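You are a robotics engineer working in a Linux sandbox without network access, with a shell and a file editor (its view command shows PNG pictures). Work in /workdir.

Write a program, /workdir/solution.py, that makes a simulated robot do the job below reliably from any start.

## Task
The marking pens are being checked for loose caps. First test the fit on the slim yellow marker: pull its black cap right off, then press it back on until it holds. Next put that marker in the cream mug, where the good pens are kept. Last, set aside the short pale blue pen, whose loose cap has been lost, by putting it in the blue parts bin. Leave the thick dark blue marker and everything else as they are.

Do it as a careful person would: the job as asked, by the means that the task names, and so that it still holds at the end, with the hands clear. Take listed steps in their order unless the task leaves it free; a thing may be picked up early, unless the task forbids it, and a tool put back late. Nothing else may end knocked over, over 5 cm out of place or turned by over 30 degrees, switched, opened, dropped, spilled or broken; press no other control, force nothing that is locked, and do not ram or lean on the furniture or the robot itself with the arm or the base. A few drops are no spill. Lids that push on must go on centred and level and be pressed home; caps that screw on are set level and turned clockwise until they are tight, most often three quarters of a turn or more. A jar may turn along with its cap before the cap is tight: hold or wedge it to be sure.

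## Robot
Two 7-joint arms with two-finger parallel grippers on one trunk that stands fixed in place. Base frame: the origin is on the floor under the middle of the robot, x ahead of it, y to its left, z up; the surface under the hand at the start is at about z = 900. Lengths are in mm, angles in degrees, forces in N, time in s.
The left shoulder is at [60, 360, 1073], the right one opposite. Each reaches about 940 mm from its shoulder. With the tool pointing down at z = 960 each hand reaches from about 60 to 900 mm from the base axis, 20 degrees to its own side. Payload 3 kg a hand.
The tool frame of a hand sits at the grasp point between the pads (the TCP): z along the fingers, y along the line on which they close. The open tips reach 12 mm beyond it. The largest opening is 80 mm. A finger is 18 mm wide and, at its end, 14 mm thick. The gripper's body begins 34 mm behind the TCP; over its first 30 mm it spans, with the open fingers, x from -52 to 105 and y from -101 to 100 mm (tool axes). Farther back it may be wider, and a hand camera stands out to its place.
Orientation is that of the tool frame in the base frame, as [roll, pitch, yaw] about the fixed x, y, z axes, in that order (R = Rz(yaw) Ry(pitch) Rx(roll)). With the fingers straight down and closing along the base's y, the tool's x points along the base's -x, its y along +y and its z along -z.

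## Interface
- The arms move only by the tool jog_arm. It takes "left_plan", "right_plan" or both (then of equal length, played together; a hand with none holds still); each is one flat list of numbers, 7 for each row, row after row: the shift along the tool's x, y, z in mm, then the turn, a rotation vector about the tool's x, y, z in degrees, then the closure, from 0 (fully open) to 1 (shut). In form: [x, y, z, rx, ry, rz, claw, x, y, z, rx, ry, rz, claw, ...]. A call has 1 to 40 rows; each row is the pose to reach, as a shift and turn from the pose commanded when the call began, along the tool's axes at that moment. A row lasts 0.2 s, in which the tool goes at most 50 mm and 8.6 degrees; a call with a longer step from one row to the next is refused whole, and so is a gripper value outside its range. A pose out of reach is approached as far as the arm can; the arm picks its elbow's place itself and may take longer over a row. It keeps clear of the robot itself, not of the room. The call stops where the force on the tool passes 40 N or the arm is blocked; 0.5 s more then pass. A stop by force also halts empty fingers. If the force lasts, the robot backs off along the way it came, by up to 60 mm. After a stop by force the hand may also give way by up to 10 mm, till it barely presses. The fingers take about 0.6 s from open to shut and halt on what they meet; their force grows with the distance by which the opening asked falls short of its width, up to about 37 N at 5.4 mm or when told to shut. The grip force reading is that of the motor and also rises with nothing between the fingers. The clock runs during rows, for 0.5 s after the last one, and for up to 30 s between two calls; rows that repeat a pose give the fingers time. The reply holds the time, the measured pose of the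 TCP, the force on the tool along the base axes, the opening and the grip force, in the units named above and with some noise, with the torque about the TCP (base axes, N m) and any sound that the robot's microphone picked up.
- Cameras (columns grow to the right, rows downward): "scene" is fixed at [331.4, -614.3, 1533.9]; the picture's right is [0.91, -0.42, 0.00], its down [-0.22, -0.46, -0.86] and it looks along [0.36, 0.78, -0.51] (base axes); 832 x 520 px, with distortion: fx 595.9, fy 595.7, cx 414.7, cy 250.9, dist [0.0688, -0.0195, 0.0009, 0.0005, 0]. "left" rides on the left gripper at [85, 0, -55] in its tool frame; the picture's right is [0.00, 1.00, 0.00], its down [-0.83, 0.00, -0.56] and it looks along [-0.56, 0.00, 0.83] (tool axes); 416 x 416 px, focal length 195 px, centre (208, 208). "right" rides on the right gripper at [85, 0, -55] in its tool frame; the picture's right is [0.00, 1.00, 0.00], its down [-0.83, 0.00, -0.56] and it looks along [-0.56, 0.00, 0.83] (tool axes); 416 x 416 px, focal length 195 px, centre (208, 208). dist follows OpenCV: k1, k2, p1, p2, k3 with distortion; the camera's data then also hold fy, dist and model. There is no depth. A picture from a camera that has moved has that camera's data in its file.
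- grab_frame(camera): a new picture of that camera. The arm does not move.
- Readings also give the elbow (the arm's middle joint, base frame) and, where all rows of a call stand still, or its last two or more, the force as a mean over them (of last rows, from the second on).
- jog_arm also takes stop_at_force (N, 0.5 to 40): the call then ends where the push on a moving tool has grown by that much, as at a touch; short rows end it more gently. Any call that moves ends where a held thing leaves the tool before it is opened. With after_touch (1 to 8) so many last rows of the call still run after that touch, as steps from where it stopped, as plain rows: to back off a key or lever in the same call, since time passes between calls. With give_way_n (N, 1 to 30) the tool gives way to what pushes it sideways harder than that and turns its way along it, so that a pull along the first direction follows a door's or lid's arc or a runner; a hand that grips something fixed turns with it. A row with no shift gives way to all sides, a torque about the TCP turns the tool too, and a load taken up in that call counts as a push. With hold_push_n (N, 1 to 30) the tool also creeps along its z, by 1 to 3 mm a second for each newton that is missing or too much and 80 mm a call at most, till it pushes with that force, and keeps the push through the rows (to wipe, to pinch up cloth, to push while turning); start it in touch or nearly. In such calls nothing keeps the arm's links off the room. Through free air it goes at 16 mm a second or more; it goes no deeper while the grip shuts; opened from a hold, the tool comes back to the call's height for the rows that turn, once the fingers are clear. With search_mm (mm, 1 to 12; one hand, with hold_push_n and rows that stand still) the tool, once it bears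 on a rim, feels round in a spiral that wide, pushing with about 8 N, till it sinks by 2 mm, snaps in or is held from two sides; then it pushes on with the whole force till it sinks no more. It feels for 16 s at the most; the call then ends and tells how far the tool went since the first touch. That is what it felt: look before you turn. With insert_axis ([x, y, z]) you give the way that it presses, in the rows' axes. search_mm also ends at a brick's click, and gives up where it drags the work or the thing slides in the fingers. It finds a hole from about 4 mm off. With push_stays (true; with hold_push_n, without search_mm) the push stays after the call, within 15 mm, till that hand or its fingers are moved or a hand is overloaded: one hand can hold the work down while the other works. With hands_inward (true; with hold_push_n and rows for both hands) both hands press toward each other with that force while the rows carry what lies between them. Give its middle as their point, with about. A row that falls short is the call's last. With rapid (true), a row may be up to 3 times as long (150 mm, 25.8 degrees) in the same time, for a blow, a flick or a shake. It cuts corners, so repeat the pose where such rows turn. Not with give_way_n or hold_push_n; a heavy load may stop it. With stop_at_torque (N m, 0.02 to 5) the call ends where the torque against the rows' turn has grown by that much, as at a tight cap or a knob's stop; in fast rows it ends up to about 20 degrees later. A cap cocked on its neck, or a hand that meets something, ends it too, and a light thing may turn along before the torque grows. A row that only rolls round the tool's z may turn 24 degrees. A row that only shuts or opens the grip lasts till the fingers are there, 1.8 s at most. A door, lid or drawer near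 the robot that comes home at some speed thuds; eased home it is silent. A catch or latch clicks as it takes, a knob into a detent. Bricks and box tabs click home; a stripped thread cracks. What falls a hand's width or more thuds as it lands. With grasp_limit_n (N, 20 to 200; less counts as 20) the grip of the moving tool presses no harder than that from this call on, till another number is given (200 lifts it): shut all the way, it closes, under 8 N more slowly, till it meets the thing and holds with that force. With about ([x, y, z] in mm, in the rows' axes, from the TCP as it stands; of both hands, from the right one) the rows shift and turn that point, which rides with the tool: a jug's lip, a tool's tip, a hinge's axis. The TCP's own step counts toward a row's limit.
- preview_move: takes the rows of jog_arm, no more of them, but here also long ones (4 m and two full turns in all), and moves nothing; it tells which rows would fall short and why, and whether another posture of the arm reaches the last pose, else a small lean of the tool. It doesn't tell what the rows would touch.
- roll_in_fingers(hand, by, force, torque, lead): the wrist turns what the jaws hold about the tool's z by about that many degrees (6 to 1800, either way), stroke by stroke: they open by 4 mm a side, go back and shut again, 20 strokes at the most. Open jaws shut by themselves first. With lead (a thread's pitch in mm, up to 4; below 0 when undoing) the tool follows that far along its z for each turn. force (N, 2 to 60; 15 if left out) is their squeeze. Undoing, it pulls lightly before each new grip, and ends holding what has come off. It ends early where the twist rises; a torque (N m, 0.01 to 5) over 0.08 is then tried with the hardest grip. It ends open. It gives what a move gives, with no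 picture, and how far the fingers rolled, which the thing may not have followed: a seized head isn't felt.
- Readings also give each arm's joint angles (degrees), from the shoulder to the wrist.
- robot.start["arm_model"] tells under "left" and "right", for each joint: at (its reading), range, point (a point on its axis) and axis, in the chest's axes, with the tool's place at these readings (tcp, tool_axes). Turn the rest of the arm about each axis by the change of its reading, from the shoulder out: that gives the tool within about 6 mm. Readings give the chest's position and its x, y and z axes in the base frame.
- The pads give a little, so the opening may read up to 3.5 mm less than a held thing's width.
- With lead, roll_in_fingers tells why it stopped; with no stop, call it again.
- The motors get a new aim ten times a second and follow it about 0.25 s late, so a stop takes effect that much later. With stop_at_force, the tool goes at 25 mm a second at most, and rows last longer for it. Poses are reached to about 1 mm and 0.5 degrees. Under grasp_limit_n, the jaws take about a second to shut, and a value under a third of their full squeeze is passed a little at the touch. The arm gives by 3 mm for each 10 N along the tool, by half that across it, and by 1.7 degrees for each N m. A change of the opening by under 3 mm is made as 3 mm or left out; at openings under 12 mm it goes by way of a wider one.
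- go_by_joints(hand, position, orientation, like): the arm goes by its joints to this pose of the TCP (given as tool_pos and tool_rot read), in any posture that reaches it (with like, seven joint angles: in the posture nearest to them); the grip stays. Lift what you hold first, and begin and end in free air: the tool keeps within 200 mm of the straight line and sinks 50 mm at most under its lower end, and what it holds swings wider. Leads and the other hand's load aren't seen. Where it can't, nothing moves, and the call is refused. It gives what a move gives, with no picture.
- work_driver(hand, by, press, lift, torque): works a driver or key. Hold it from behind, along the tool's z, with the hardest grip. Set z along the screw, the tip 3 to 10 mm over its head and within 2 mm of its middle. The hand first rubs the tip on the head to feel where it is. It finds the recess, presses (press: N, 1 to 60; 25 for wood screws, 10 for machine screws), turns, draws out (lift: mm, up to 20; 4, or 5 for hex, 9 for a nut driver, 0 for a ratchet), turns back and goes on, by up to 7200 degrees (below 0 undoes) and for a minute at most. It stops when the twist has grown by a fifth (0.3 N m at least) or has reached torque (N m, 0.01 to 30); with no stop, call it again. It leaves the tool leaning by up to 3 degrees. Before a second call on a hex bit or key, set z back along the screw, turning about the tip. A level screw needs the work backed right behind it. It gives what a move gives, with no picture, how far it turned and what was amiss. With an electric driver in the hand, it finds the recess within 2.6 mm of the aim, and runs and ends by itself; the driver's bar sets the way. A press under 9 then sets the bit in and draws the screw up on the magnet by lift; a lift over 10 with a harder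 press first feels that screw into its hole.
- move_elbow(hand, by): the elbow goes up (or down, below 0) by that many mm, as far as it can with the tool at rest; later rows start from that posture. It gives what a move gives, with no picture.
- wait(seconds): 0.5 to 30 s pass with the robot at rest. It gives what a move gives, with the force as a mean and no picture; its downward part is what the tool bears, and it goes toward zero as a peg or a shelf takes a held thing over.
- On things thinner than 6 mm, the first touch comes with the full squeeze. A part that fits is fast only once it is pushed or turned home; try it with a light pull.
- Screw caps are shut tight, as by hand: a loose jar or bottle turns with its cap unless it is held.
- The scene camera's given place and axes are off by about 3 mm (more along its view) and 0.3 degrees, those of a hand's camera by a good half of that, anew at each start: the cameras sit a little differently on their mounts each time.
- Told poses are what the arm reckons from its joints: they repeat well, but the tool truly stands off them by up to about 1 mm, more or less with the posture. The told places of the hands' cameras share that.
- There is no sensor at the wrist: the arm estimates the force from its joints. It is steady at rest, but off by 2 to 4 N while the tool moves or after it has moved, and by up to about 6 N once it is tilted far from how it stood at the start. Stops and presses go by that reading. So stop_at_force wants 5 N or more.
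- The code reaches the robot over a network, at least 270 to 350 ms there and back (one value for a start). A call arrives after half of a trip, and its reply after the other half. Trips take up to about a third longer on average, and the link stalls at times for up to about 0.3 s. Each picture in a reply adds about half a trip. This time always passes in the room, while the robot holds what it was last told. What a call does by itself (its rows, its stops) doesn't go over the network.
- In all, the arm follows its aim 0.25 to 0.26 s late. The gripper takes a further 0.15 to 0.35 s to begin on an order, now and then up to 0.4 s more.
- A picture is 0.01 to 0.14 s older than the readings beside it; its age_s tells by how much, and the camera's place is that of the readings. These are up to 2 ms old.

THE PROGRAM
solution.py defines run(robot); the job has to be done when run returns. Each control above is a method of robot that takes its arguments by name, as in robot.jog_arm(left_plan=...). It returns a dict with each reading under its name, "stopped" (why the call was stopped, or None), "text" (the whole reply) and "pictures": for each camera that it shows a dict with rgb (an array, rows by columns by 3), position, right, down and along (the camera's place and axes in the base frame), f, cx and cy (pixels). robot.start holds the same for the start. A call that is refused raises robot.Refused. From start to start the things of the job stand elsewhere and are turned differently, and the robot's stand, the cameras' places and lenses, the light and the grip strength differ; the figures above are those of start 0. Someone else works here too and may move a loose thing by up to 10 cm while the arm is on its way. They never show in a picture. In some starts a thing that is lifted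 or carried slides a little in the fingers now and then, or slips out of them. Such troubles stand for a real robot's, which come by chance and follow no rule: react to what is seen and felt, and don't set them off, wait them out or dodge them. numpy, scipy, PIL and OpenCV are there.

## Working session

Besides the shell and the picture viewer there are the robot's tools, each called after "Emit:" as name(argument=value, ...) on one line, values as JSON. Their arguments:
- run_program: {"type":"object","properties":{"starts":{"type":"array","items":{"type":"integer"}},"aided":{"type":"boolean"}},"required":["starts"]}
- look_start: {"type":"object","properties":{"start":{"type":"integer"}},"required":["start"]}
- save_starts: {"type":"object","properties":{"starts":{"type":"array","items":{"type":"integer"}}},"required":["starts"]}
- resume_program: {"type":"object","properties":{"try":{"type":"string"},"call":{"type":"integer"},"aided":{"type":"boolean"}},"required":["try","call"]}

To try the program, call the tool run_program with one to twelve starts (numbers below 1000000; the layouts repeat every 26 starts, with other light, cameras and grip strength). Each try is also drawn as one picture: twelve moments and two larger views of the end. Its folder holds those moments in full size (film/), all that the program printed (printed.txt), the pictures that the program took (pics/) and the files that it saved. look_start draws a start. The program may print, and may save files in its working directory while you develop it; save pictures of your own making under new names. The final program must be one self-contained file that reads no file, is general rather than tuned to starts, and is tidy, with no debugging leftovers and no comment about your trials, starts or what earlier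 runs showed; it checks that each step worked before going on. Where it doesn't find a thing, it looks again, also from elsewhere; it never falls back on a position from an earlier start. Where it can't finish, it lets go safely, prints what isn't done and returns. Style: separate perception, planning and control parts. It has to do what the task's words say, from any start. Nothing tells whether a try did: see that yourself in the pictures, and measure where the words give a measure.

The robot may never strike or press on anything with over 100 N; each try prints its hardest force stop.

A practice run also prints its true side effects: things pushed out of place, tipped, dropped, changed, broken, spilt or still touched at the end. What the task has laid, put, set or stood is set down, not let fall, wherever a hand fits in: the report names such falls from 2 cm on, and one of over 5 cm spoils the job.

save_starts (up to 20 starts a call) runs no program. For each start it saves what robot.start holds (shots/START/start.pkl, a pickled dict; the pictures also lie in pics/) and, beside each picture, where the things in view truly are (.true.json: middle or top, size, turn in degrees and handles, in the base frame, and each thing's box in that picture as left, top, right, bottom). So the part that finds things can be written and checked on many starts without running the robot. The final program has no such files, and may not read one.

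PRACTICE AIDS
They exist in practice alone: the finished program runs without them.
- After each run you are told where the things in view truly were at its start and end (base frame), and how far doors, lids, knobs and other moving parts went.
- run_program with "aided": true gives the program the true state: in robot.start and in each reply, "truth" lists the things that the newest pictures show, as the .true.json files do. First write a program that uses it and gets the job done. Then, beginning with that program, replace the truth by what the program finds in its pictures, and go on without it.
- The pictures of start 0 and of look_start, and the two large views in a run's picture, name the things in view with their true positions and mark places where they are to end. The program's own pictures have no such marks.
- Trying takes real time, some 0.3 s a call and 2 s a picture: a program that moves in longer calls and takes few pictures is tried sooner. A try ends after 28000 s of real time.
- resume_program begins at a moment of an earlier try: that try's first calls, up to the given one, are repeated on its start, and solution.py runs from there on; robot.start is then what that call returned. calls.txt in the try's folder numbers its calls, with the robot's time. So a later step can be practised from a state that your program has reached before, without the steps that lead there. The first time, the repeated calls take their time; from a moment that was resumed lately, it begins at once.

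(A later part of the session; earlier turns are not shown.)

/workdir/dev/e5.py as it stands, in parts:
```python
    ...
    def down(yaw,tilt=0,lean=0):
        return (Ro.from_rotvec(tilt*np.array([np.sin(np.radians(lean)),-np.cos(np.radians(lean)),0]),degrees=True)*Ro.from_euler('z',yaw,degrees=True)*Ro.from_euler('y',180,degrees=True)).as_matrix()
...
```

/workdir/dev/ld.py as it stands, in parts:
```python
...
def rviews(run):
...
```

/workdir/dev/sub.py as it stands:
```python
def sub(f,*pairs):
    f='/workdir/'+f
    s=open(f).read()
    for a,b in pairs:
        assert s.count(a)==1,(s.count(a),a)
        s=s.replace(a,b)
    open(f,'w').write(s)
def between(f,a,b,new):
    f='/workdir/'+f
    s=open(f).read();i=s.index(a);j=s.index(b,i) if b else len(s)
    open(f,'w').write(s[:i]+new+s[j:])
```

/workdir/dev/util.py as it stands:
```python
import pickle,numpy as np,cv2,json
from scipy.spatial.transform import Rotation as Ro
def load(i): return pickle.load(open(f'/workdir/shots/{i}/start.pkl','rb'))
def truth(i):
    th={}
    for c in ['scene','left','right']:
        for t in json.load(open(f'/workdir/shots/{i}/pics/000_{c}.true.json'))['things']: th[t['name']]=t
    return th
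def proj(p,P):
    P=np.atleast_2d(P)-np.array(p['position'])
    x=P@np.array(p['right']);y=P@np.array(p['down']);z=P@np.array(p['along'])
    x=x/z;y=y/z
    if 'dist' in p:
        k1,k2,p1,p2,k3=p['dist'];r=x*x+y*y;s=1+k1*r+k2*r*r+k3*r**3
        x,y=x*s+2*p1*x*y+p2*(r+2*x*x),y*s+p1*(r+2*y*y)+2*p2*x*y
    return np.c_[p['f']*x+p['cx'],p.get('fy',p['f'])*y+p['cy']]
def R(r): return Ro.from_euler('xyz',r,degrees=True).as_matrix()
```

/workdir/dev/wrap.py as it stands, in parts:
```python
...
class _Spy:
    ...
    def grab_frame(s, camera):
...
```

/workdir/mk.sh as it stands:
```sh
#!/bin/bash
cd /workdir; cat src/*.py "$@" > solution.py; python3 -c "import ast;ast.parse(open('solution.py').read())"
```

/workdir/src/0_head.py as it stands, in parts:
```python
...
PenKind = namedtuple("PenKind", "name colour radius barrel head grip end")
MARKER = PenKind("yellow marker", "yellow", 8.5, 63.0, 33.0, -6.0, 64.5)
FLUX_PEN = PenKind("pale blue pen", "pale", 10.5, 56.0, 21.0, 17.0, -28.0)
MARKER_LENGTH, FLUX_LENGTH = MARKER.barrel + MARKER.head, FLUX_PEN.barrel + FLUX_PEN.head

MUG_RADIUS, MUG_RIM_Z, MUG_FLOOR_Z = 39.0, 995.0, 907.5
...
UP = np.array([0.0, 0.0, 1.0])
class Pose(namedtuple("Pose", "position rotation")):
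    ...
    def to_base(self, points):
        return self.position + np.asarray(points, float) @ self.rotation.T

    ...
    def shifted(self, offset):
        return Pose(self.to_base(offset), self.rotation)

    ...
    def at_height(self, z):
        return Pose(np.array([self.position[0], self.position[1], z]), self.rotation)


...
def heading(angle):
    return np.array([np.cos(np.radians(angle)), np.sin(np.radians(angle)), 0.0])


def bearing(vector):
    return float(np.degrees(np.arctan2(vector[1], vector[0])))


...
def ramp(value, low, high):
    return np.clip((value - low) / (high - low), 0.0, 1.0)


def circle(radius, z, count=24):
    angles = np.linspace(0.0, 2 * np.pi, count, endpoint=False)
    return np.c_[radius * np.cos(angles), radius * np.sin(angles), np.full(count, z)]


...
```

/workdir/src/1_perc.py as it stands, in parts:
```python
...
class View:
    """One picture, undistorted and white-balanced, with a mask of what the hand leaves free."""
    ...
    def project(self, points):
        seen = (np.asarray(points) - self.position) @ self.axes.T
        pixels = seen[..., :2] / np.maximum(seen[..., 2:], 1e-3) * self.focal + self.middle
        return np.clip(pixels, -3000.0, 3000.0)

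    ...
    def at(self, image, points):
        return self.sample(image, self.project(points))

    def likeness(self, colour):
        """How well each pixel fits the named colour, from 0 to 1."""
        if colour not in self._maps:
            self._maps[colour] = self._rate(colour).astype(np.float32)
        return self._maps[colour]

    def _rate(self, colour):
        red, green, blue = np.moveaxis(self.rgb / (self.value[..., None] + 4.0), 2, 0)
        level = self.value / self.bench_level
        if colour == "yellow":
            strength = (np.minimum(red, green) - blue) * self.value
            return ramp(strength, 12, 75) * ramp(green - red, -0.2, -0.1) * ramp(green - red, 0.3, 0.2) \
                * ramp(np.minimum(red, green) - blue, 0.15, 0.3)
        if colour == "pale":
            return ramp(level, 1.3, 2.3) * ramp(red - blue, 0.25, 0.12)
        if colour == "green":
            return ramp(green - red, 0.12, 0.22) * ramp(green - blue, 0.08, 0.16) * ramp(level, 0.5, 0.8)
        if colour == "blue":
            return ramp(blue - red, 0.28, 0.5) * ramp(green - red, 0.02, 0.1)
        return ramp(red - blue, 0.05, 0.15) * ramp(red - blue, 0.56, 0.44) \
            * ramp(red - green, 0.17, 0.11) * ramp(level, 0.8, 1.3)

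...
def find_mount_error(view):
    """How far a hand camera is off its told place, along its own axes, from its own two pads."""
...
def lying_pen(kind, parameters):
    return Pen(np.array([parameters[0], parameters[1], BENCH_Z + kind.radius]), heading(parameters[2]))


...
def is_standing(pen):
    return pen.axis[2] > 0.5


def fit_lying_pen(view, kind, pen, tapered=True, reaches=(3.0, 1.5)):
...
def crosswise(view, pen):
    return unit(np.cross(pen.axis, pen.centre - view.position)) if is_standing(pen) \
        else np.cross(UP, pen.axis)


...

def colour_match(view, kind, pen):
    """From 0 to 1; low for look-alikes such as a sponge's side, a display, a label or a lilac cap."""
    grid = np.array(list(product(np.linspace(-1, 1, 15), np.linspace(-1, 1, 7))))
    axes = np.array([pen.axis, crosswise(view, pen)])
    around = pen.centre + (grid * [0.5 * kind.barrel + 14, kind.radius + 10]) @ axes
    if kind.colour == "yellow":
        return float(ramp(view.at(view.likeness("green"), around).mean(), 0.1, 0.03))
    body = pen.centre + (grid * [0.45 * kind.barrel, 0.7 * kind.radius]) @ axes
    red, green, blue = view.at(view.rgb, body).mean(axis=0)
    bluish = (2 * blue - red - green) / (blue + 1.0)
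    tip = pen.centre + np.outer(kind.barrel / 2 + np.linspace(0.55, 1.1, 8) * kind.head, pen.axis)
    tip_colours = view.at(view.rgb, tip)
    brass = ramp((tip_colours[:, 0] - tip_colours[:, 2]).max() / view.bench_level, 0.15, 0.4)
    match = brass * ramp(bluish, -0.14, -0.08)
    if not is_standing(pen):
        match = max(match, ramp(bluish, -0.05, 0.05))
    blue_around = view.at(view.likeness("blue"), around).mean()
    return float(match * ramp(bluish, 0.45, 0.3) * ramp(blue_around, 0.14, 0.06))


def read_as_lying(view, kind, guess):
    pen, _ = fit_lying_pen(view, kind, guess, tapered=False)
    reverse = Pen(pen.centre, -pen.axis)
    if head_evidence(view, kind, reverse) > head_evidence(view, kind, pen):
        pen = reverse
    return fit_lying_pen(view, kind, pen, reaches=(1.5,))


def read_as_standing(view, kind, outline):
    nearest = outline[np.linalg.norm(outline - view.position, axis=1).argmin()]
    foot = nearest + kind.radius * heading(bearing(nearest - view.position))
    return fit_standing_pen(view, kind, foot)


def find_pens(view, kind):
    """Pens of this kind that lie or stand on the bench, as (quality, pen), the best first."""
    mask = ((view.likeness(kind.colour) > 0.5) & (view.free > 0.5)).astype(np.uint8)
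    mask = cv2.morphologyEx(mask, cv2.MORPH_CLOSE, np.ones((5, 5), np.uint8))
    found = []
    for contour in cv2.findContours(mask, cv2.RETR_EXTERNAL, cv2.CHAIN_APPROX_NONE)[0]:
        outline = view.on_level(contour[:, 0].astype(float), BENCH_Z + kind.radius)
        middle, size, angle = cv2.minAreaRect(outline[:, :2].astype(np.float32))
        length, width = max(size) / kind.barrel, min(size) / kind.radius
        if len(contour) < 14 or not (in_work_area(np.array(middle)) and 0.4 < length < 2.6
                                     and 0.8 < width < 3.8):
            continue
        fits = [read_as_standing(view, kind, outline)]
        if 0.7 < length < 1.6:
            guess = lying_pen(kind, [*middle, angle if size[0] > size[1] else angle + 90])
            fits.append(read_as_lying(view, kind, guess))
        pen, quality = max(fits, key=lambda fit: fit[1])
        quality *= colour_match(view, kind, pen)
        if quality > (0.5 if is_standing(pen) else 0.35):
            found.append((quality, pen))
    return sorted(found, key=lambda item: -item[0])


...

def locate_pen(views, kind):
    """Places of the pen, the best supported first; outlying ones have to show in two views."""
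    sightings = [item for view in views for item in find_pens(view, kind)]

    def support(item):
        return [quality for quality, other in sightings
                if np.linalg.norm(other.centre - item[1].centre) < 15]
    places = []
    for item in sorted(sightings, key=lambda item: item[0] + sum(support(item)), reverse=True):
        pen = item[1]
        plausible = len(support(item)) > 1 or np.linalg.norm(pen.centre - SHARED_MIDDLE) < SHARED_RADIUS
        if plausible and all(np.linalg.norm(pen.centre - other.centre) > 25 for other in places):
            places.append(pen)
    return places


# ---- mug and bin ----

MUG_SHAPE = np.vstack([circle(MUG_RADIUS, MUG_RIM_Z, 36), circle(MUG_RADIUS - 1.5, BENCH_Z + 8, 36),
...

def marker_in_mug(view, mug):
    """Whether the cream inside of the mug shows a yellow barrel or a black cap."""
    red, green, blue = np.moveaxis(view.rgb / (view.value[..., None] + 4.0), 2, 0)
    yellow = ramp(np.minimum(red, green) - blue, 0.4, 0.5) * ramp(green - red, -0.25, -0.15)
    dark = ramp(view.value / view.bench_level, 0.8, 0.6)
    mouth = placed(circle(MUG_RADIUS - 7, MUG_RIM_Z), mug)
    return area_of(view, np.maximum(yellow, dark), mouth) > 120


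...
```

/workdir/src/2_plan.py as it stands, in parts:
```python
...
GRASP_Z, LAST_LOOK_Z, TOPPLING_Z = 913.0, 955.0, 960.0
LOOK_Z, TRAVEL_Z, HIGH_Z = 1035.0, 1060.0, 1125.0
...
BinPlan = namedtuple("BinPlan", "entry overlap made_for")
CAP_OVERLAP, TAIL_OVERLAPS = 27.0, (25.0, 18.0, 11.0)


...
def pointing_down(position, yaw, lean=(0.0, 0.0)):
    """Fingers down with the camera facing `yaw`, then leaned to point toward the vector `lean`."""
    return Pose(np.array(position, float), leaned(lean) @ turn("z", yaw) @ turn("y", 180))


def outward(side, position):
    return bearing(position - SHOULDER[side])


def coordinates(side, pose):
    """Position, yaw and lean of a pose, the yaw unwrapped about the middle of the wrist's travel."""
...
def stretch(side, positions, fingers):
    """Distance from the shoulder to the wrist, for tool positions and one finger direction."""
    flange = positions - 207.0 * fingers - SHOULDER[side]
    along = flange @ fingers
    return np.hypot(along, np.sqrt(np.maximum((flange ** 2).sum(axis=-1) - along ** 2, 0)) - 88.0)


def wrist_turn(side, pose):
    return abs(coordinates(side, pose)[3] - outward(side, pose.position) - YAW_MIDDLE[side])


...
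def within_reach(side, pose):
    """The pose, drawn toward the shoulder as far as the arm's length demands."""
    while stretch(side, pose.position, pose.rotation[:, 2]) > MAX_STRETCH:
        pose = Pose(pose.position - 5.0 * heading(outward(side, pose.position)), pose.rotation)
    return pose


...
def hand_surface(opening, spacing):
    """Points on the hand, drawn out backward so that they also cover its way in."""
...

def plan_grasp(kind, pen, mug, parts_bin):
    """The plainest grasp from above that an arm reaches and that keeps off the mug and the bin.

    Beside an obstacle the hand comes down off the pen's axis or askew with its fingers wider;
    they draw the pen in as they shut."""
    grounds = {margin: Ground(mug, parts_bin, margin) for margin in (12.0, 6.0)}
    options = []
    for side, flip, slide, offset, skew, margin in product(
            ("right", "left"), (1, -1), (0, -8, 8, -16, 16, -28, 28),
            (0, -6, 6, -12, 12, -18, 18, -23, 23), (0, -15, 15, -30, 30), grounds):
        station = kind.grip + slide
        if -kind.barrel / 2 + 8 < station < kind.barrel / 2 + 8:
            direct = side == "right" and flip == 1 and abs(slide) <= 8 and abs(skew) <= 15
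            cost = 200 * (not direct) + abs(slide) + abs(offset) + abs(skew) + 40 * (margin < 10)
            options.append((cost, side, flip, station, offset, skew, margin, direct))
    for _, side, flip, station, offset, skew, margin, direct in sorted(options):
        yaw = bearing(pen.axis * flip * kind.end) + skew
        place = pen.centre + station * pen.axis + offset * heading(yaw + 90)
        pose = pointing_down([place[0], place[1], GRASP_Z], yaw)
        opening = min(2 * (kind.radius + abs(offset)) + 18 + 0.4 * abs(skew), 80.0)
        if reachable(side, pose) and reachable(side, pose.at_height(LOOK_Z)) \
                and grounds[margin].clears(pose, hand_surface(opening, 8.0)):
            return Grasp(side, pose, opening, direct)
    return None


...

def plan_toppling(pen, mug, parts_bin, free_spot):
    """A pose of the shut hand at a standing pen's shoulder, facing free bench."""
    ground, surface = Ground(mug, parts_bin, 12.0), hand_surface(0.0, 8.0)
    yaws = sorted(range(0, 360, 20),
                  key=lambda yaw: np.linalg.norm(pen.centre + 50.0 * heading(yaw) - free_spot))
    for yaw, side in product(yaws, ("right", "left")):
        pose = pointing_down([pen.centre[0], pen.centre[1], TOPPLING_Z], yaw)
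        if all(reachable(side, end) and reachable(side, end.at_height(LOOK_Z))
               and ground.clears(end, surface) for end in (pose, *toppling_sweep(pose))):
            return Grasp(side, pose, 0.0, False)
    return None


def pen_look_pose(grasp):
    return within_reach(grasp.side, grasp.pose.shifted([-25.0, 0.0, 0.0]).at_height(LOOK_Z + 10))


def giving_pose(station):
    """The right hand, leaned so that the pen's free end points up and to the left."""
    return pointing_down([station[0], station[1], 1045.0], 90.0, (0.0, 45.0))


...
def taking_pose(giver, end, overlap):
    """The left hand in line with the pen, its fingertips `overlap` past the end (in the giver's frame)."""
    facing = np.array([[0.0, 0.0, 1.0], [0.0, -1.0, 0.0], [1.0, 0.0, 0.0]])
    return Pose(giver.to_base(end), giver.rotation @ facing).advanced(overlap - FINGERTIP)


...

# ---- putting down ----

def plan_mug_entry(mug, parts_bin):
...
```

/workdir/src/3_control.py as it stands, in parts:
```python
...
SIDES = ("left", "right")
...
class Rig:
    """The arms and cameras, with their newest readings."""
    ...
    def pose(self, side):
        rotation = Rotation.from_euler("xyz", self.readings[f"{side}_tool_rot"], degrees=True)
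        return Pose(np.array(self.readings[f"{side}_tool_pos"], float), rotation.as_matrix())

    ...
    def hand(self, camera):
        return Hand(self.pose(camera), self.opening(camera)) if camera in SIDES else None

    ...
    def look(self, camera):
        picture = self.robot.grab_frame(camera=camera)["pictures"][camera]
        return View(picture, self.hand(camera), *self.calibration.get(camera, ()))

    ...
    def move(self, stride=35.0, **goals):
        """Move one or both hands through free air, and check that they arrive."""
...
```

View /workdir/dev/z.png

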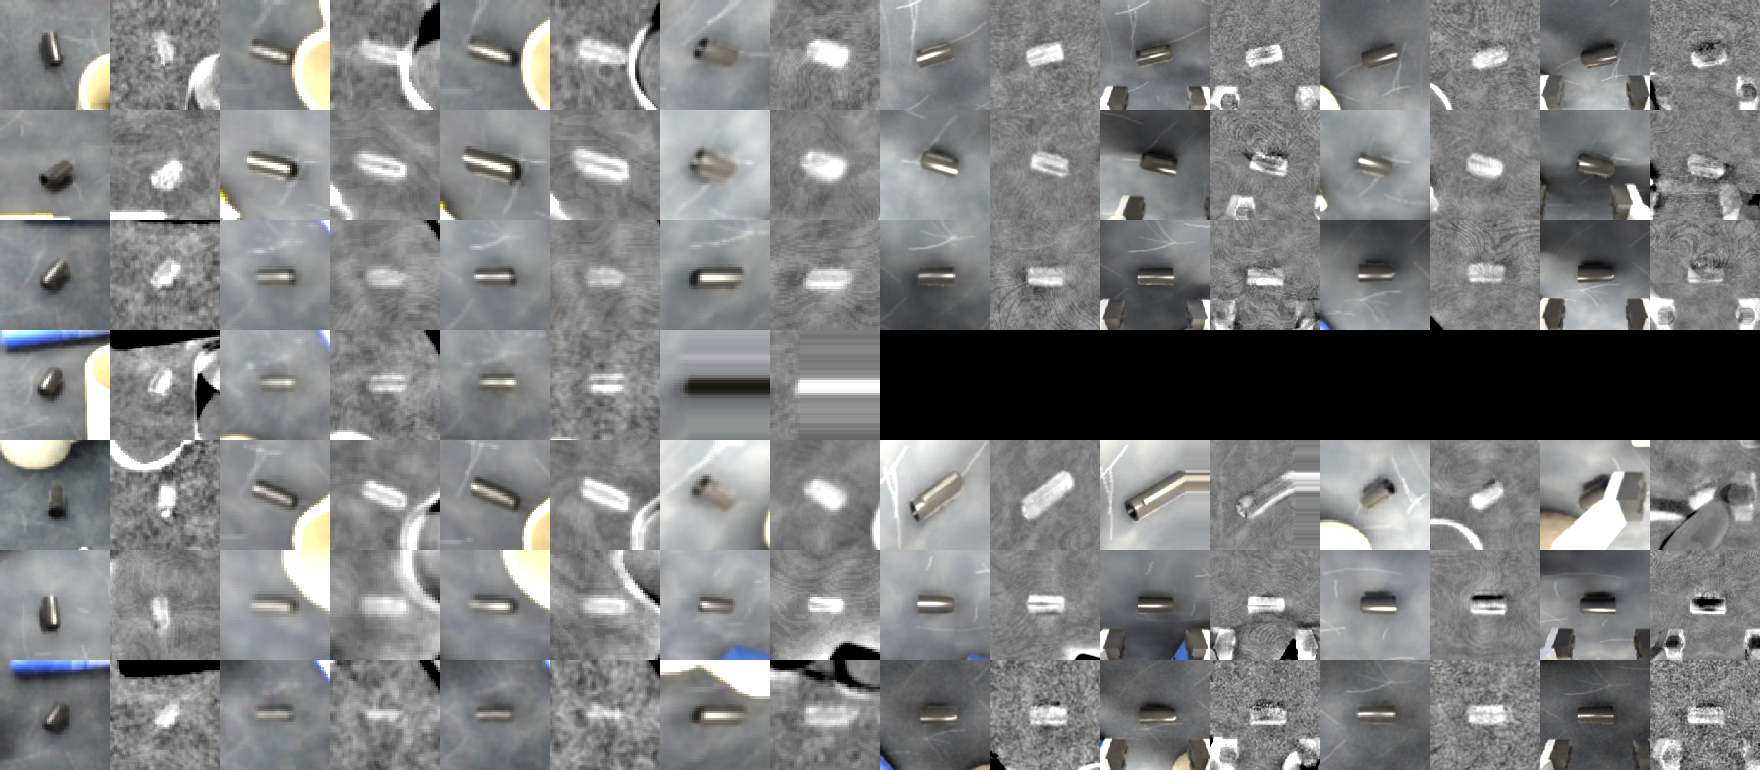

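```bash
cd /workdir && cp -r src dev/src_before_recovery && python3 - <<'EOF'
import sys; sys.path.insert(0,'dev')
from sub import sub
sub('src/0_head.py',
('''FLUX_PEN = PenKind("pale blue pen", "pale", 10.5, 56.0, 21.0, 17.0, -28.0)
''','''FLUX_PEN = PenKind("pale blue pen", "pale", 10.5, 56.0, 21.0, 17.0, -28.0)
CAP = PenKind("marker's cap", "black", 8.3, 32.0, 0.0, -13.0, 16.0)  # from its mouth to its top
'''))
sub('src/1_perc.py',
('''        if colour == "green":
''','''        if colour == "black":  # as dark as the bench, but without its blue tinge
            warmth = np.log((self.rgb[..., 0] + 8.0) / (self.rgb[..., 2] + 8.0))
            around = cv2.medianBlur(np.clip(400 * warmth + 128, 0, 255).astype(np.uint8), 71)
            excess = cv2.GaussianBlur(warmth - (around - 128.0) / 400, (0, 0), 0.8)
            return ramp(excess, 0.015, 0.065) * ramp(excess, 0.4, 0.3) * ramp(level, 3.0, 2.2)
        if colour == "green":
'''),
('''def colour_match(view, kind, pen):
''','''def cap_match(view, cap):
    """From 0 to 1: whether this is a dark, glossy thing that lies alone on the bench."""
    axes = np.array([cap.axis, crosswise(view, cap)])
    grid = np.array(list(product(np.linspace(-1, 1, 9), repeat=2)))
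    body = view.at(view.value, cap.centre + (grid * [14.0, 7.5]) @ axes)
    ring = view.at(view.value, cap.centre + (circle(1.0, 0.0, 32)[:, :2] * [30.0, 21.0]) @ axes)
    bench = np.median(ring) + 1.0
    plain = (np.abs(np.log((ring + 1.0) / bench)) < 0.45).mean()
    return float(ramp(plain, 0.6, 0.8) * ramp(abs(np.log(bench / view.bench_level)), 0.9, 0.7)
                 * ramp(np.percentile(body, 15) / bench, 1.02, 0.92) * ramp(body.std() / bench, 0.05, 0.09))


def colour_match(view, kind, pen):
'''),
('''    grid = np.array(list(product(np.linspace(-1, 1, 15), np.linspace(-1, 1, 7))))
''','''    if kind is CAP:
        return cap_match(view, pen)
    grid = np.array(list(product(np.linspace(-1, 1, 15), np.linspace(-1, 1, 7))))
'''))
EOF
cat > dev/t22.py <<'EOF'
exec(open('/workdir/dev/ld.py').read())
from multiprocessing import Pool
CAPS={1:(544,38,72),2:(501,25,76),3:(550,115,90),5:(543,220,90),6:(536,49,65),9:(695,-49,85),14:(596,168,90)}
def go(s):
    c=np.array([*CAPS[s][:2],908.5]);out=[f'--{s}'];V=[v for v in rviews(f'020_start{s}') if int(v.name[1:3])>=7]
    for v in V:
        t=time.time();F=find_pens(v,CAP)
        p=v.project(c);vis=0<=p[0]<v.free.shape[1] and 0<=p[1]<v.free.shape[0] and v.at(v.free,c[None])[0]>.5
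        o=v.name+('' if vis else '(hid)')
        for q,pen in F:
            d=pen.centre-c
            if np.linalg.norm(d[:2])<20: o+=f" T{q:.2f}{'S' if is_standing(pen) else ''}[{d[0]:.0f},{d[1]:.0f},{(bearing(pen.axis)-CAPS[s][2]+90)%180-90:.0f}]"
            else: o+=f" F{q:.2f}{'S' if is_standing(pen) else ''}({pen.centre[0]:.0f},{pen.centre[1]:.0f})"
        out.append(o)
    for k in (0,3): out.append('LOC '+str([np.round(p.centre[:2]).tolist() for p in locate_pen(V[k:k+3],CAP)]))
    return ' | '.join(out)
with Pool(7) as P:
    for r in P.map(go,CAPS): print(r)
EOF
time python3 dev/t22.py
```

```text
--1 | p07_scene T0.79[-3,-10,6] | p08_left | p09_right F0.78S(558,-109) T0.49[-1,4,1] | p10_scene T0.77[-3,-10,5] | p11_left | p12_right T0.57[-1,3,4] F0.53S(562,-108) F0.35(897,-369) | p13_right T0.84[-1,1,1] F0.36(763,114) | p14_right T0.84[-0,-0,2] | p15_right T0.81[-5,-1,2] | p16_right T0.67[-4,-2,-0] | p17_right T0.88[0,1,-1] | p18_right T0.41[0,0,1] | p19_right T0.81S[-6,-8,-72] | p20_right | LOC [[541.0, 28.0], [558.0, -109.0]] | LOC [[541.0, 28.0], [562.0, -108.0]]
--2 | p07_scene T0.68[8,-8,1] | p08_left T0.89[1,-4,-1] | p09_right T0.82[1,-0,1] | p10_scene T0.69[7,-8,-2] | p11_left T0.89[-0,-4,-3] | p12_right T0.86[1,0,-2] F0.60S(561,-110) | p13_right T0.86[2,-3,-1] | p14_right T0.54[2,-4,-1] | p15_right T0.78[0,1,-0] | p16_right T0.70[1,1,-2] | p17_right T0.84[-1,-2,1] | p18_right | p19_right T0.73[3,0,-3] | p20_right T0.55[2,-1,-1] | LOC [[502.0, 21.0]] | LOC [[501.0, 21.0], [561.0, -110.0]]
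--3 | p07_scene F0.45(562,-160) | p08_left T0.82[2,0,-8] | p09_right T0.84[3,5,-1] F0.83S(558,-160) | p10_scene T0.51S[3,-3,-90] F0.41(559,-158) | p11_left T0.76[2,-1,-1] | p12_right T0.86[3,6,-5] F0.55S(563,-159) | p13_right T0.79[1,1,-3] | p14_right T0.77[2,-0,-2] | p15_right T0.81[2,-0,-3] | p16_right | p17_right | p18_right(hid) | p19_right T0.84[4,5,-5] | p20_right(hid) | LOC [[553.0, 120.0], [558.0, -160.0]] | LOC [[553.0, 121.0], [563.0, -159.0]]
--5 | p07_scene | p08_left T0.72[-2,2,3] F0.53(561,-59) | p09_right T0.78[1,4,-2] | p10_scene T0.69[-4,8,21] | p11_left T0.67[-2,0,3] F0.37(558,-70) | p12_right(hid) F0.53S(562,-59) | LOC [[544.0, 224.0], [561.0, -59.0]] | LOC [[539.0, 228.0], [562.0, -59.0]]
--6 | p07_scene T0.82[-1,-5,-8] | p08_left F0.42(563,-109) | p09_right T0.75[1,2,2] F0.60S(553,-113) | p10_scene T0.82[-1,-5,-5] F0.36(866,-30) | p11_left | p12_right T0.93[1,2,-0] F0.51S(562,-109) | p13_right T0.85[1,1,1] F0.47(565,-112) | p14_right | p15_right T0.80[-1,2,-1] | p16_right(hid) | LOC [[535.0, 44.0], [553.0, -113.0]] | LOC [[537.0, 51.0], [562.0, -109.0], [866.0, -30.0]]
--9 | p07_scene T0.74S[7,12,-85] F0.39(853,-406) | p08_left F0.42(605,-161) | p09_right T0.86[-1,1,3] F0.74S(611,-157) | p10_scene T0.74[6,6,3] F0.39(620,-145) | p11_left | p12_right T0.88[-1,0,2] F0.57S(609,-158) F0.47(949,-433) | p13_right T0.68[-2,2,2] | p14_right T0.59[-2,1,8] | p15_right T0.42[-1,-2,4] | p16_right | p17_right T0.73[2,1,1] | p18_right(hid) | p19_right T0.75[-3,-1,3] | p20_right(hid) | LOC [[611.0, -157.0], [694.0, -48.0]] | LOC [[694.0, -49.0], [609.0, -158.0]]
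--14 | p07_scene | p08_left | p09_right | p10_scene | p11_left | p12_right F0.41(762,-472) | p13_right T0.80[-0,-3,-0] | p14_right T0.76[-1,-2,-1] | p15_right T0.78[-0,0,0] | p16_right T0.74[0,1,-3] | p17_right(hid) | p18_right(hid) | p19_right F0.39(699,-110) | p20_right(hid) | LOC [] | LOC []
real	0m48.445s
user	1m28.365s
sys	0m3.186s
```

```bash
cd /workdir && tail -6 runs/020_start5/log.txt | cut -c1-400; tail -3 runs/020_start5/calls.txt | cut -c1-600; grep -n "plan_grasp" runs/020_start*/log.txt | cut -c1-150; tail -5 runs/020_start12/log.txt | cut -c1-250
```

```text
44 PIC p12_right 
go_by_joints left [3,-24,4,115,2,88,7]
45 t88 l[480.2,299.9,1259.5] F[-2,0,-2] w45.2 r[520.3,-159.5,1219.6] F[-1,1,1] w44.9  
= plan_grasp right [543,220,913,0] 35 True pen [543,220]
46 t89 l[480.1,299.8,1259.6] F[-1,-0,-0] w45.2 R[520.2,-159.5,1219.7] F[-1,1,1] w44.9  
47 t94 l[480,299.7,1259.7] F[-1,0,-1] w45.2 R[566.9,209.7,1048.8] F[0,2,1] w44.9  right hand out of reach, approached as far as the arm can: row 13 (row 13: the arm would meet the other arm; short by 11.0 mm and 0.0 degrees)
47 87.7 s go_by_joints
48 89.4 s jog_arm
49 93.8 s jog_arm
runs/020_start1/log.txt:6:= plan_grasp right [595.9,0.3,913,23.4] 59 True pen [596.6,13.7]
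runs/020_start1/log.txt:11:= plan_grasp right [596.6,-0.2,913,24.3] 59 True pen [597.1,13.2]
runs/020_start1/log.txt:60:= plan_grasp right [551.6,35.5,913,-33] 41 True pen [544,38]
runs/020_start1/log.txt:68:= plan_grasp right [551.6,35.5,913,147] 41 True pen [544,38]
runs/020_start1/log.txt:77:= plan_grasp right [483,-45,913,-50] 41 True pen [483,-45]
runs/020_start1/log.txt:86:= plan_grasp right [483,-45,913,115] 35 True pen [483,-45]
runs/020_start12/log.txt:6:= plan_grasp right [642.2,11,913,22.5] 35 True pen [647.7,13.3]
runs/020_start12/log.txt:11:= plan_grasp right [642.6,9.6,913,24.3] 35 True pen [648.1,12]
runs/020_start14/log.txt:6:= plan_grasp right [639.7,11,913,26.9] 35 True pen [645.1,13.7]
runs/020_start14/log.txt:11:= plan_grasp right [641.9,10.9,913,25.1] 35 True pen [647.4,13.5]
runs/020_start14/log.txt:60:= plan_grasp right [596,168,913,180] 35 True pen [596,168]
runs/020_start14/log.txt:69:= plan_grasp right [596,174,913,0] 47 True pen [596,168]
runs/020_start14/log.txt:78:= plan_grasp right [651,-67,913,-66] 35 True pen [651,-67]
runs/020_start14/log.txt:86:= plan_grasp right [651,-67,913,114] 35 True pen [651,-67]
runs/020_start2/log.txt:6:= plan_grasp right [601.1,-11.2,913,22.5] 80 True pen [597.9,12.4]
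runs/020_start2/log.txt:11:= plan_grasp right [593.7,-14.8,913,25] 80 True pen [596.7,12]
runs/020_start2/log.txt:61:= plan_grasp right [493.6,8.9,913,181] 77 True pen [501,25]
runs/020_start2/log.txt:70:= plan_grasp right [493.6,8.9,913,1] 77 True pen [501,25]
runs/020_start2/log.txt:79:= plan_grasp right [517,-47,913,120] 35 True pen [517,-47]
runs/020_start2/log.txt:87:= plan_grasp right [517,-47,913,-60] 35 True pen [517,-47]
runs/020_start3/log.txt:6:= plan_grasp right [594.8,-36.1,913,18.8] 35 True pen [600.5,-34.1]
runs/020_start3/log.txt:11:= plan_grasp right [593.3,-40.2,913,24.5] 35 True pen [598.8,-37.7]
runs/020_start3/log.txt:60:= plan_grasp right [550,115,913,0] 35 True pen [550,115]
runs/020_start3/log.txt:68:= plan_grasp right [550,115,913,180] 35 True pen [550,115]
runs/020_start3/log.txt:77:= plan_grasp right [507,-35,913,-51] 41 True pen [507,-35]
runs/020_start3/log.txt:86:= plan_grasp right [507,-35,913,114] 35 True pen [507,-35]
runs/020_start5/log.txt:6:= plan_grasp right [586.8,62.2,913,25.2] 35 True pen [592.3,64.8]
runs/020_start5/log.txt:11:= plan_grasp right [592.8,59.3,913,25.1] 35 True pen [598.2,61.9]
runs/020_start5/log.txt:61:= plan_grasp right [543,220,913,0] 35 True pen [543,220]
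runs/020_start6/log.txt:6:= plan_grasp right [600.2,-5.3,913,23.5] 71 True pen [598.5,13.6]
runs/020_start6/log.txt:11:= plan_grasp right [600.2,-6.6,913,25.3] 71 True pen [597.9,12.3]
runs/020_start6/log.txt:60:= plan_grasp left [517.2,35.8,913,-55] 80 False pen [536,49]
runs/020_start6/log.txt:61:= plan_grasp left [517.2,35.8,913,-55] 80 False pen [536,49]
runs/020_start6/log.txt:62:= plan_grasp right [507,-50.9,913,-60] 35 True pen [503,-44]
runs/020_start6/log.txt:70:= plan_grasp right [503,-44,913,120] 35 True pen [503,-44]
runs/020_start9/log.txt:6:= plan_grasp right [652.2,-57.4,913,22.6] 80 True pen [648.9,-33.8]
runs/020_start9/log.txt:11:= plan_grasp right [651,-59.6,913,25.3] 80 True pen [646.6,-36.3]
runs/020_start9/log.txt:60:= plan_grasp right [695,-49,913,-5] 35 True pen [695,-49]
runs/020_start9/log.txt:68:= plan_grasp right [694.5,-55,913,175] 47 True pen [695,-49]
runs/020_start9/log.txt:77:= plan_grasp right [541,-109,913,-66] 35 True pen [541,-109]
runs/020_start9/log.txt:86:= plan_grasp right [541,-109,913,114] 35 True pen [541,-109]
> clear_hands
go_by_joints left [-3,-24,9,115,3,89,5]
27 t54 l[479.7,299.6,1260.2] F[1,-1,-2] w45.4 r[599.1,1.3,1043.5] F[-2,-0,-1] w18.1  
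28 t55 l[480.3,299.8,1259.8] F[1,-0,-2] w45.4 R[599.6,-41.8,1086] F[1,-0,-1] w18.1  
29 t56 l[480.1,299.8,1259.9] F[1,1,-2] w45.4 R[599.2,-41.5,1124.6] F[-0,-2,-0] w0.0 STOP heard: thud
```

```bash
cd /workdir && cat > dev/t23.py <<'EOF'
import glob,pickle,numpy as np,sys
sys.path.insert(0,'dev')
from util import truth
for r in sorted(glob.glob('runs/0*')):
    i=int(r.split('start')[1]);T0=truth(i%26);seen={}
    for f in sorted(glob.glob(r+'/p[0-9]*.pkl')):
        d=pickle.load(open(f,'rb'))
        for t in d['truth'] or []:
            n=t['name']
            if n in('mug','parts bin','paint marker') and n in T0:
                m=np.linalg.norm(np.array(t['centre'])-T0[n]['centre'])
                if m>8 and n not in seen: seen[n]=1;print(r,f.split('/')[-1],n,T0[n]['centre'],t['centre'],T0[n]['yaw'],t['yaw'],'last unmoved',seen.get(n+'_'),d['state']['left_tool_pos'],d['state']['right_tool_pos'])
                elif n not in seen: seen[n+'_']=f.split('/')[-1]
EOF
python3 dev/t23.py; head -14 runs/019_start0/log.txt | cut -c1-160
```

```text
runs/019_start0 p02_right.pkl mug [715.0, 121.0, 947.0] [717.0, 162.0, 947.0] 93.0 93.0 last unmoved p01_left.pkl [479.6, 300.1, 1260.1] [667.7, 23.4, 1045.2]
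1 t7 L[714.2,101.6,1125.1] F[0,0,1] w79.9 r[441.7,-198.5,1330.7] F[0,1,1] w79.9  
2 PIC p01_left 
= look_at_mug mug [714.4,99.9] bin [900.2,67.5,0]
> present
> hover_over
= plan_grasp right [644.2,13.6,913,23.2] 35 True pen [649.7,15.9]
go_by_joints left [-2,-24,8,115,3,88,5]
3 t10 l[480.1,300.4,1260] F[0,-1,0] w79.9 r[442.1,-198.5,1330.5] F[0,0,2] w79.9  
4 t14 l[479.6,300.1,1260.1] F[2,0,-0] w79.9 R[667.7,23.4,1045.2] F[-0,1,1] w79.9  
5 PIC p02_right 
= plan_grasp right [640.9,9.5,913,24.7] 35 True pen [646.4,12]
> try_grasp
6 t17 l[480.1,299.9,1259.8] F[1,0,-1] w79.9 R[667.8,23.2,1045.1] F[0,1,1] w34.6  
7 t18 l[480.1,299.9,1259.8] F[1,0,-0] w79.9 R[640.5,10.5,1035.2] F[-0,0,1] w34.6  
```

```bash
cd /workdir && cat > dev/x6.py <<'EOF'
def _run(robot):
    rig = Rig(robot)
    for c in ('scene','left','right'):
        if c not in rig.calibration:
            p = robot.r.grab_frame(camera=c)['pictures'][c]; v = View(p, rig.hand(c))
            rig.calibration[c] = (v.gains, find_mount_error(v) if c in SIDES else np.zeros(3))
    T = {}
    for c in ('scene', 'right'):
        T.update({t['name']: t for t in robot.r.grab_frame(camera=c)['truth']})
    rig.move(left=pointing_down([440, 480, 1260], 0))
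    t = T['bullet marker cap']; c = np.array(t['centre']); axis = heading(t['yaw'] + 90)
    for yaw in (t['yaw'], t['yaw'] + 180):
        if wrist_turn('right', pointing_down(c, yaw)) > 90: continue
        for s in (1, -1):
            for d, z in ((120, 1035), (170, 1035)):
                p = c + s * d * axis + 50 * heading(yaw); p[2] = z
                try: rig.move(right=within_reach('right', pointing_down(p, yaw, -s * (d - 120) / 5 * axis[:2])))
                except Setback as e: print(e)
                rig.look('right')
EOF
./mk.sh dev/wrap.py dev/x6.py; for s in 1 2 3 6 9 14; do grep -n "grab" runs/020_start$s/calls.txt | sed -n 12p; done
```

```text
43:43 84.9 s grab_frame
44:44 87.6 s grab_frame
43:43 88.6 s grab_frame
43:43 87.2 s grab_frame
43:43 87.1 s grab_frame
43:43 85.6 s grab_frame
```

```bash
cd /workdir && python3 - <<'EOF'
import sys; sys.path.insert(0,'dev')
from sub import sub, between
sub('src/1_perc.py',
('''        fits = [read_as_standing(view, kind, outline)]
        if 0.7 < length < 1.6:
            guess = lying_pen(kind, [*middle, angle if size[0] > size[1] else angle + 90])
            fits.append(read_as_lying(view, kind, guess))
        pen, quality = max(fits, key=lambda fit: fit[1])
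''','''        fits = [] if kind is CAP else [read_as_standing(view, kind, outline)]
        if 0.7 < length < 1.6 or kind is CAP:
            guess = lying_pen(kind, [*middle, angle if size[0] > size[1] else angle + 90])
            fits.append(read_as_lying(view, kind, guess))
        pen, quality = max(fits, key=lambda fit: fit[1])
'''),
('''    return float(ramp(plain, 0.6, 0.8) * ramp(abs(np.log(bench / view.bench_level)), 0.9, 0.7)
                 * ramp(np.percentile(body, 15) / bench, 1.02, 0.92) * ramp(body.std() / bench, 0.05, 0.09))
''','''    pale = (view.at(view.value, cap.centre + (grid * [24.0, 16.0]) @ axes) > 2.2 * bench).mean()
    return float(ramp(plain, 0.6, 0.8) * ramp(pale, 0.1, 0.05) * ramp(body.std() / bench, 0.05, 0.09)
                 * ramp(abs(np.log(bench / view.bench_level)), 0.9, 0.7)
                 * ramp(np.percentile(body, 15) / bench, 1.02, 0.92))
'''),
('''def locate_pen(views, kind):
    """Places of the pen, the best supported first; outlying ones have to show in two views."""
    sightings = [item for view in views for item in find_pens(view, kind)]
''','''def locate_pen(views, kind, misses=()):
    """Places of the pen, the best supported first; outlying ones have to show in two views.

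    Places that have twice been among the misses are left out."""
    sightings = [(quality, pen) for view in views for quality, pen in find_pens(view, kind)
                 if sum(np.linalg.norm(pen.centre - miss) < 25 for miss in misses) < 2]
'''),
('''# ---- mug and bin ----
''','''def is_uncapped(view, marker):
    """Whether the marker shows its white neck."""
    grid = np.array(list(product(MARKER.barrel / 2 + np.linspace(6, 13, 8), np.linspace(-3.5, 3.5, 5))))
    neck = view.at(view.value, marker.centre + grid @ [marker.axis, crosswise(view, marker)])
    return np.percentile(neck, 35) > 1.8 * view.bench_level


def mouth_darkness(view, cap):
    """How dark the end is that would be the cap's mouth, in a view that faces that end."""
    seen, quality = fit_lying_pen(view, CAP, cap, tapered=False)
    cap = seen if quality > 0.3 and np.linalg.norm(seen.centre - cap.centre) < 8.0 else cap
    axes = np.array([crosswise(view, cap), UP, cap.axis])
    discs = [cap.centre + np.vstack([circle(radius, depth, 8) for radius in (1.5, 3.0, 4.5)]) @ axes
             for depth in np.linspace(-19.0, -13.0, 7)]
    bench = np.median(view.at(view.value, cap.centre + circle(30.0, -CAP.radius)))
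    return float(1.0 - min(np.percentile(view.at(view.value, disc), 40) for disc in discs) / bench)


# ---- mug and bin ----
'''),
('''def marker_in_mug(view, mug):
''','''def barrel_in_hand(view):
    """Whether a yellow barrel sticks out ahead of the fingers."""
    points = np.array(list(product([0.0], np.linspace(-4, 4, 5), np.linspace(25, 70, 10))))
    return view.at(view.likeness("yellow"), view.hand.pose.to_base(points)).mean() > 0.15


def marker_in_mug(view, mug):
'''))
sub('src/2_plan.py',
('''CAP_OVERLAP, TAIL_OVERLAPS = 27.0, (25.0, 18.0, 11.0)
''','''CAP_OVERLAP, LOOSE_CAP_OVERLAP, TAIL_OVERLAPS = 27.0, 18.0, (25.0, 18.0, 11.0)
'''),
('''def plan_grasp(kind, pen, mug, parts_bin):''','''def plan_grasp(kind, pen, mug, parts_bin, sides):'''),
('''            ("right", "left"), (1, -1), (0, -8, 8, -16, 16, -28, 28),''','''            sides, (1, -1), (0, -8, 8, -16, 16, -28, 28),'''),
('''        station = kind.grip + slide
        if -kind.barrel / 2 + 8 < station < kind.barrel / 2 + 8:
            direct = side == "right" and flip == 1 and abs(slide) <= 8 and abs(skew) <= 15
''','''        station, plain = kind.grip + slide, slide == offset == skew == 0
        if plain or -kind.barrel / 2 + 8 < station < kind.barrel / 2 + 8:
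            close_enough = plain or (kind is not CAP and abs(slide) <= 8 and abs(skew) <= 15)
            direct = side == "right" and flip == 1 and close_enough
'''),
('''def plan_toppling(pen, mug, parts_bin, free_spot):''','''def plan_toppling(pen, mug, parts_bin, sides, free_spot):'''),
('''product(yaws, ("right", "left")):''','''product(yaws, sides):'''),
('''def pen_look_pose(grasp):
    return within_reach(grasp.side, grasp.pose.shifted([-25.0, 0.0, 0.0]).at_height(LOOK_Z + 10))
''','''def pen_look_pose(grasp, ahead):
    return within_reach(grasp.side, grasp.pose.shifted([-ahead, 0.0, 0.0]).at_height(LOOK_Z + 10))


def mouth_look_pose(side, cap):
    """A pose from which the hand's camera looks slantwise into the end that would be the cap's mouth."""
    place = (cap.centre - 130.0 * cap.axis) * [1, 1, 0] + LOOK_Z * UP
    poses = [pointing_down(place + 50.0 * heading(yaw), yaw) for yaw in bearing(cap.axis) + np.array([90, -90])]
    return within_reach(side, min(poses, key=partial(wrist_turn, side)))
'''),
('''# ---- putting down ----
''','''def laying_pose(side, spot):
    """The right hand upright, or the left, which holds things by an end, leaned so that they lie down."""
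    lean = -38.0 * heading(-150.0)[:2] if side == "left" else (0.0, 0.0)
    return pointing_down([spot[0], spot[1], GRASP_Z], -150.0 if side == "left" else 30.0, lean)


# ---- putting down ----
'''))
sub('src/0_head.py',('8.3, 32.0, 0.0, -13.0, 16.0)','8.3, 32.0, 0.0, -16.0, 16.0)'))
EOF
python3 - <<'EOF'
exec(open('/workdir/dev/ld.py').read())
g=giving_pose([560,10,0]);t=taking_pose(g,[-70,0,4],27)
print(coordinates('left',t),t.rotation.round(2), outward('left',t.position), wrist_turn('left',t))
for yaw in (-150,-120,-90,-60):
  p=pointing_down([560,-40,913],yaw,-38*heading(yaw)[:2]);print(yaw,p.rotation[:,2],p.rotation[:,0],wrist_turn('left',p),stretch('left',p.position,p.rotation[:,2]),(hand_surface(45,8)@p.rotation.T)[:,2].min())
EOF
```

```text
[ 560.    51.7 1081.1  -90.    -0.   -45. ] [[ 0.   1.  -0. ]
 [ 0.7 -0.  -0.7]
 [-0.7 -0.  -0.7]] -31.65638123008457 6.343618769915459
-150 [ 0.5  0.3 -0.8] [0.7 0.4 0.6] 59.34019174590992 518.2396824606333 -15.612743796537249
-120 [ 0.3  0.5 -0.8] [0.4 0.7 0.6] 29.34019174590992 585.6652014041108 -15.612743796537249
-90 [-0.   0.6 -0.8] [-0.   0.8  0.6] 0.6598082540900876 649.4080375959755 -15.612743796537252
-60 [-0.3  0.5 -0.8] [-0.4  0.7  0.6] 30.659808254090088 691.2877893352351 -15.612743796537249
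```

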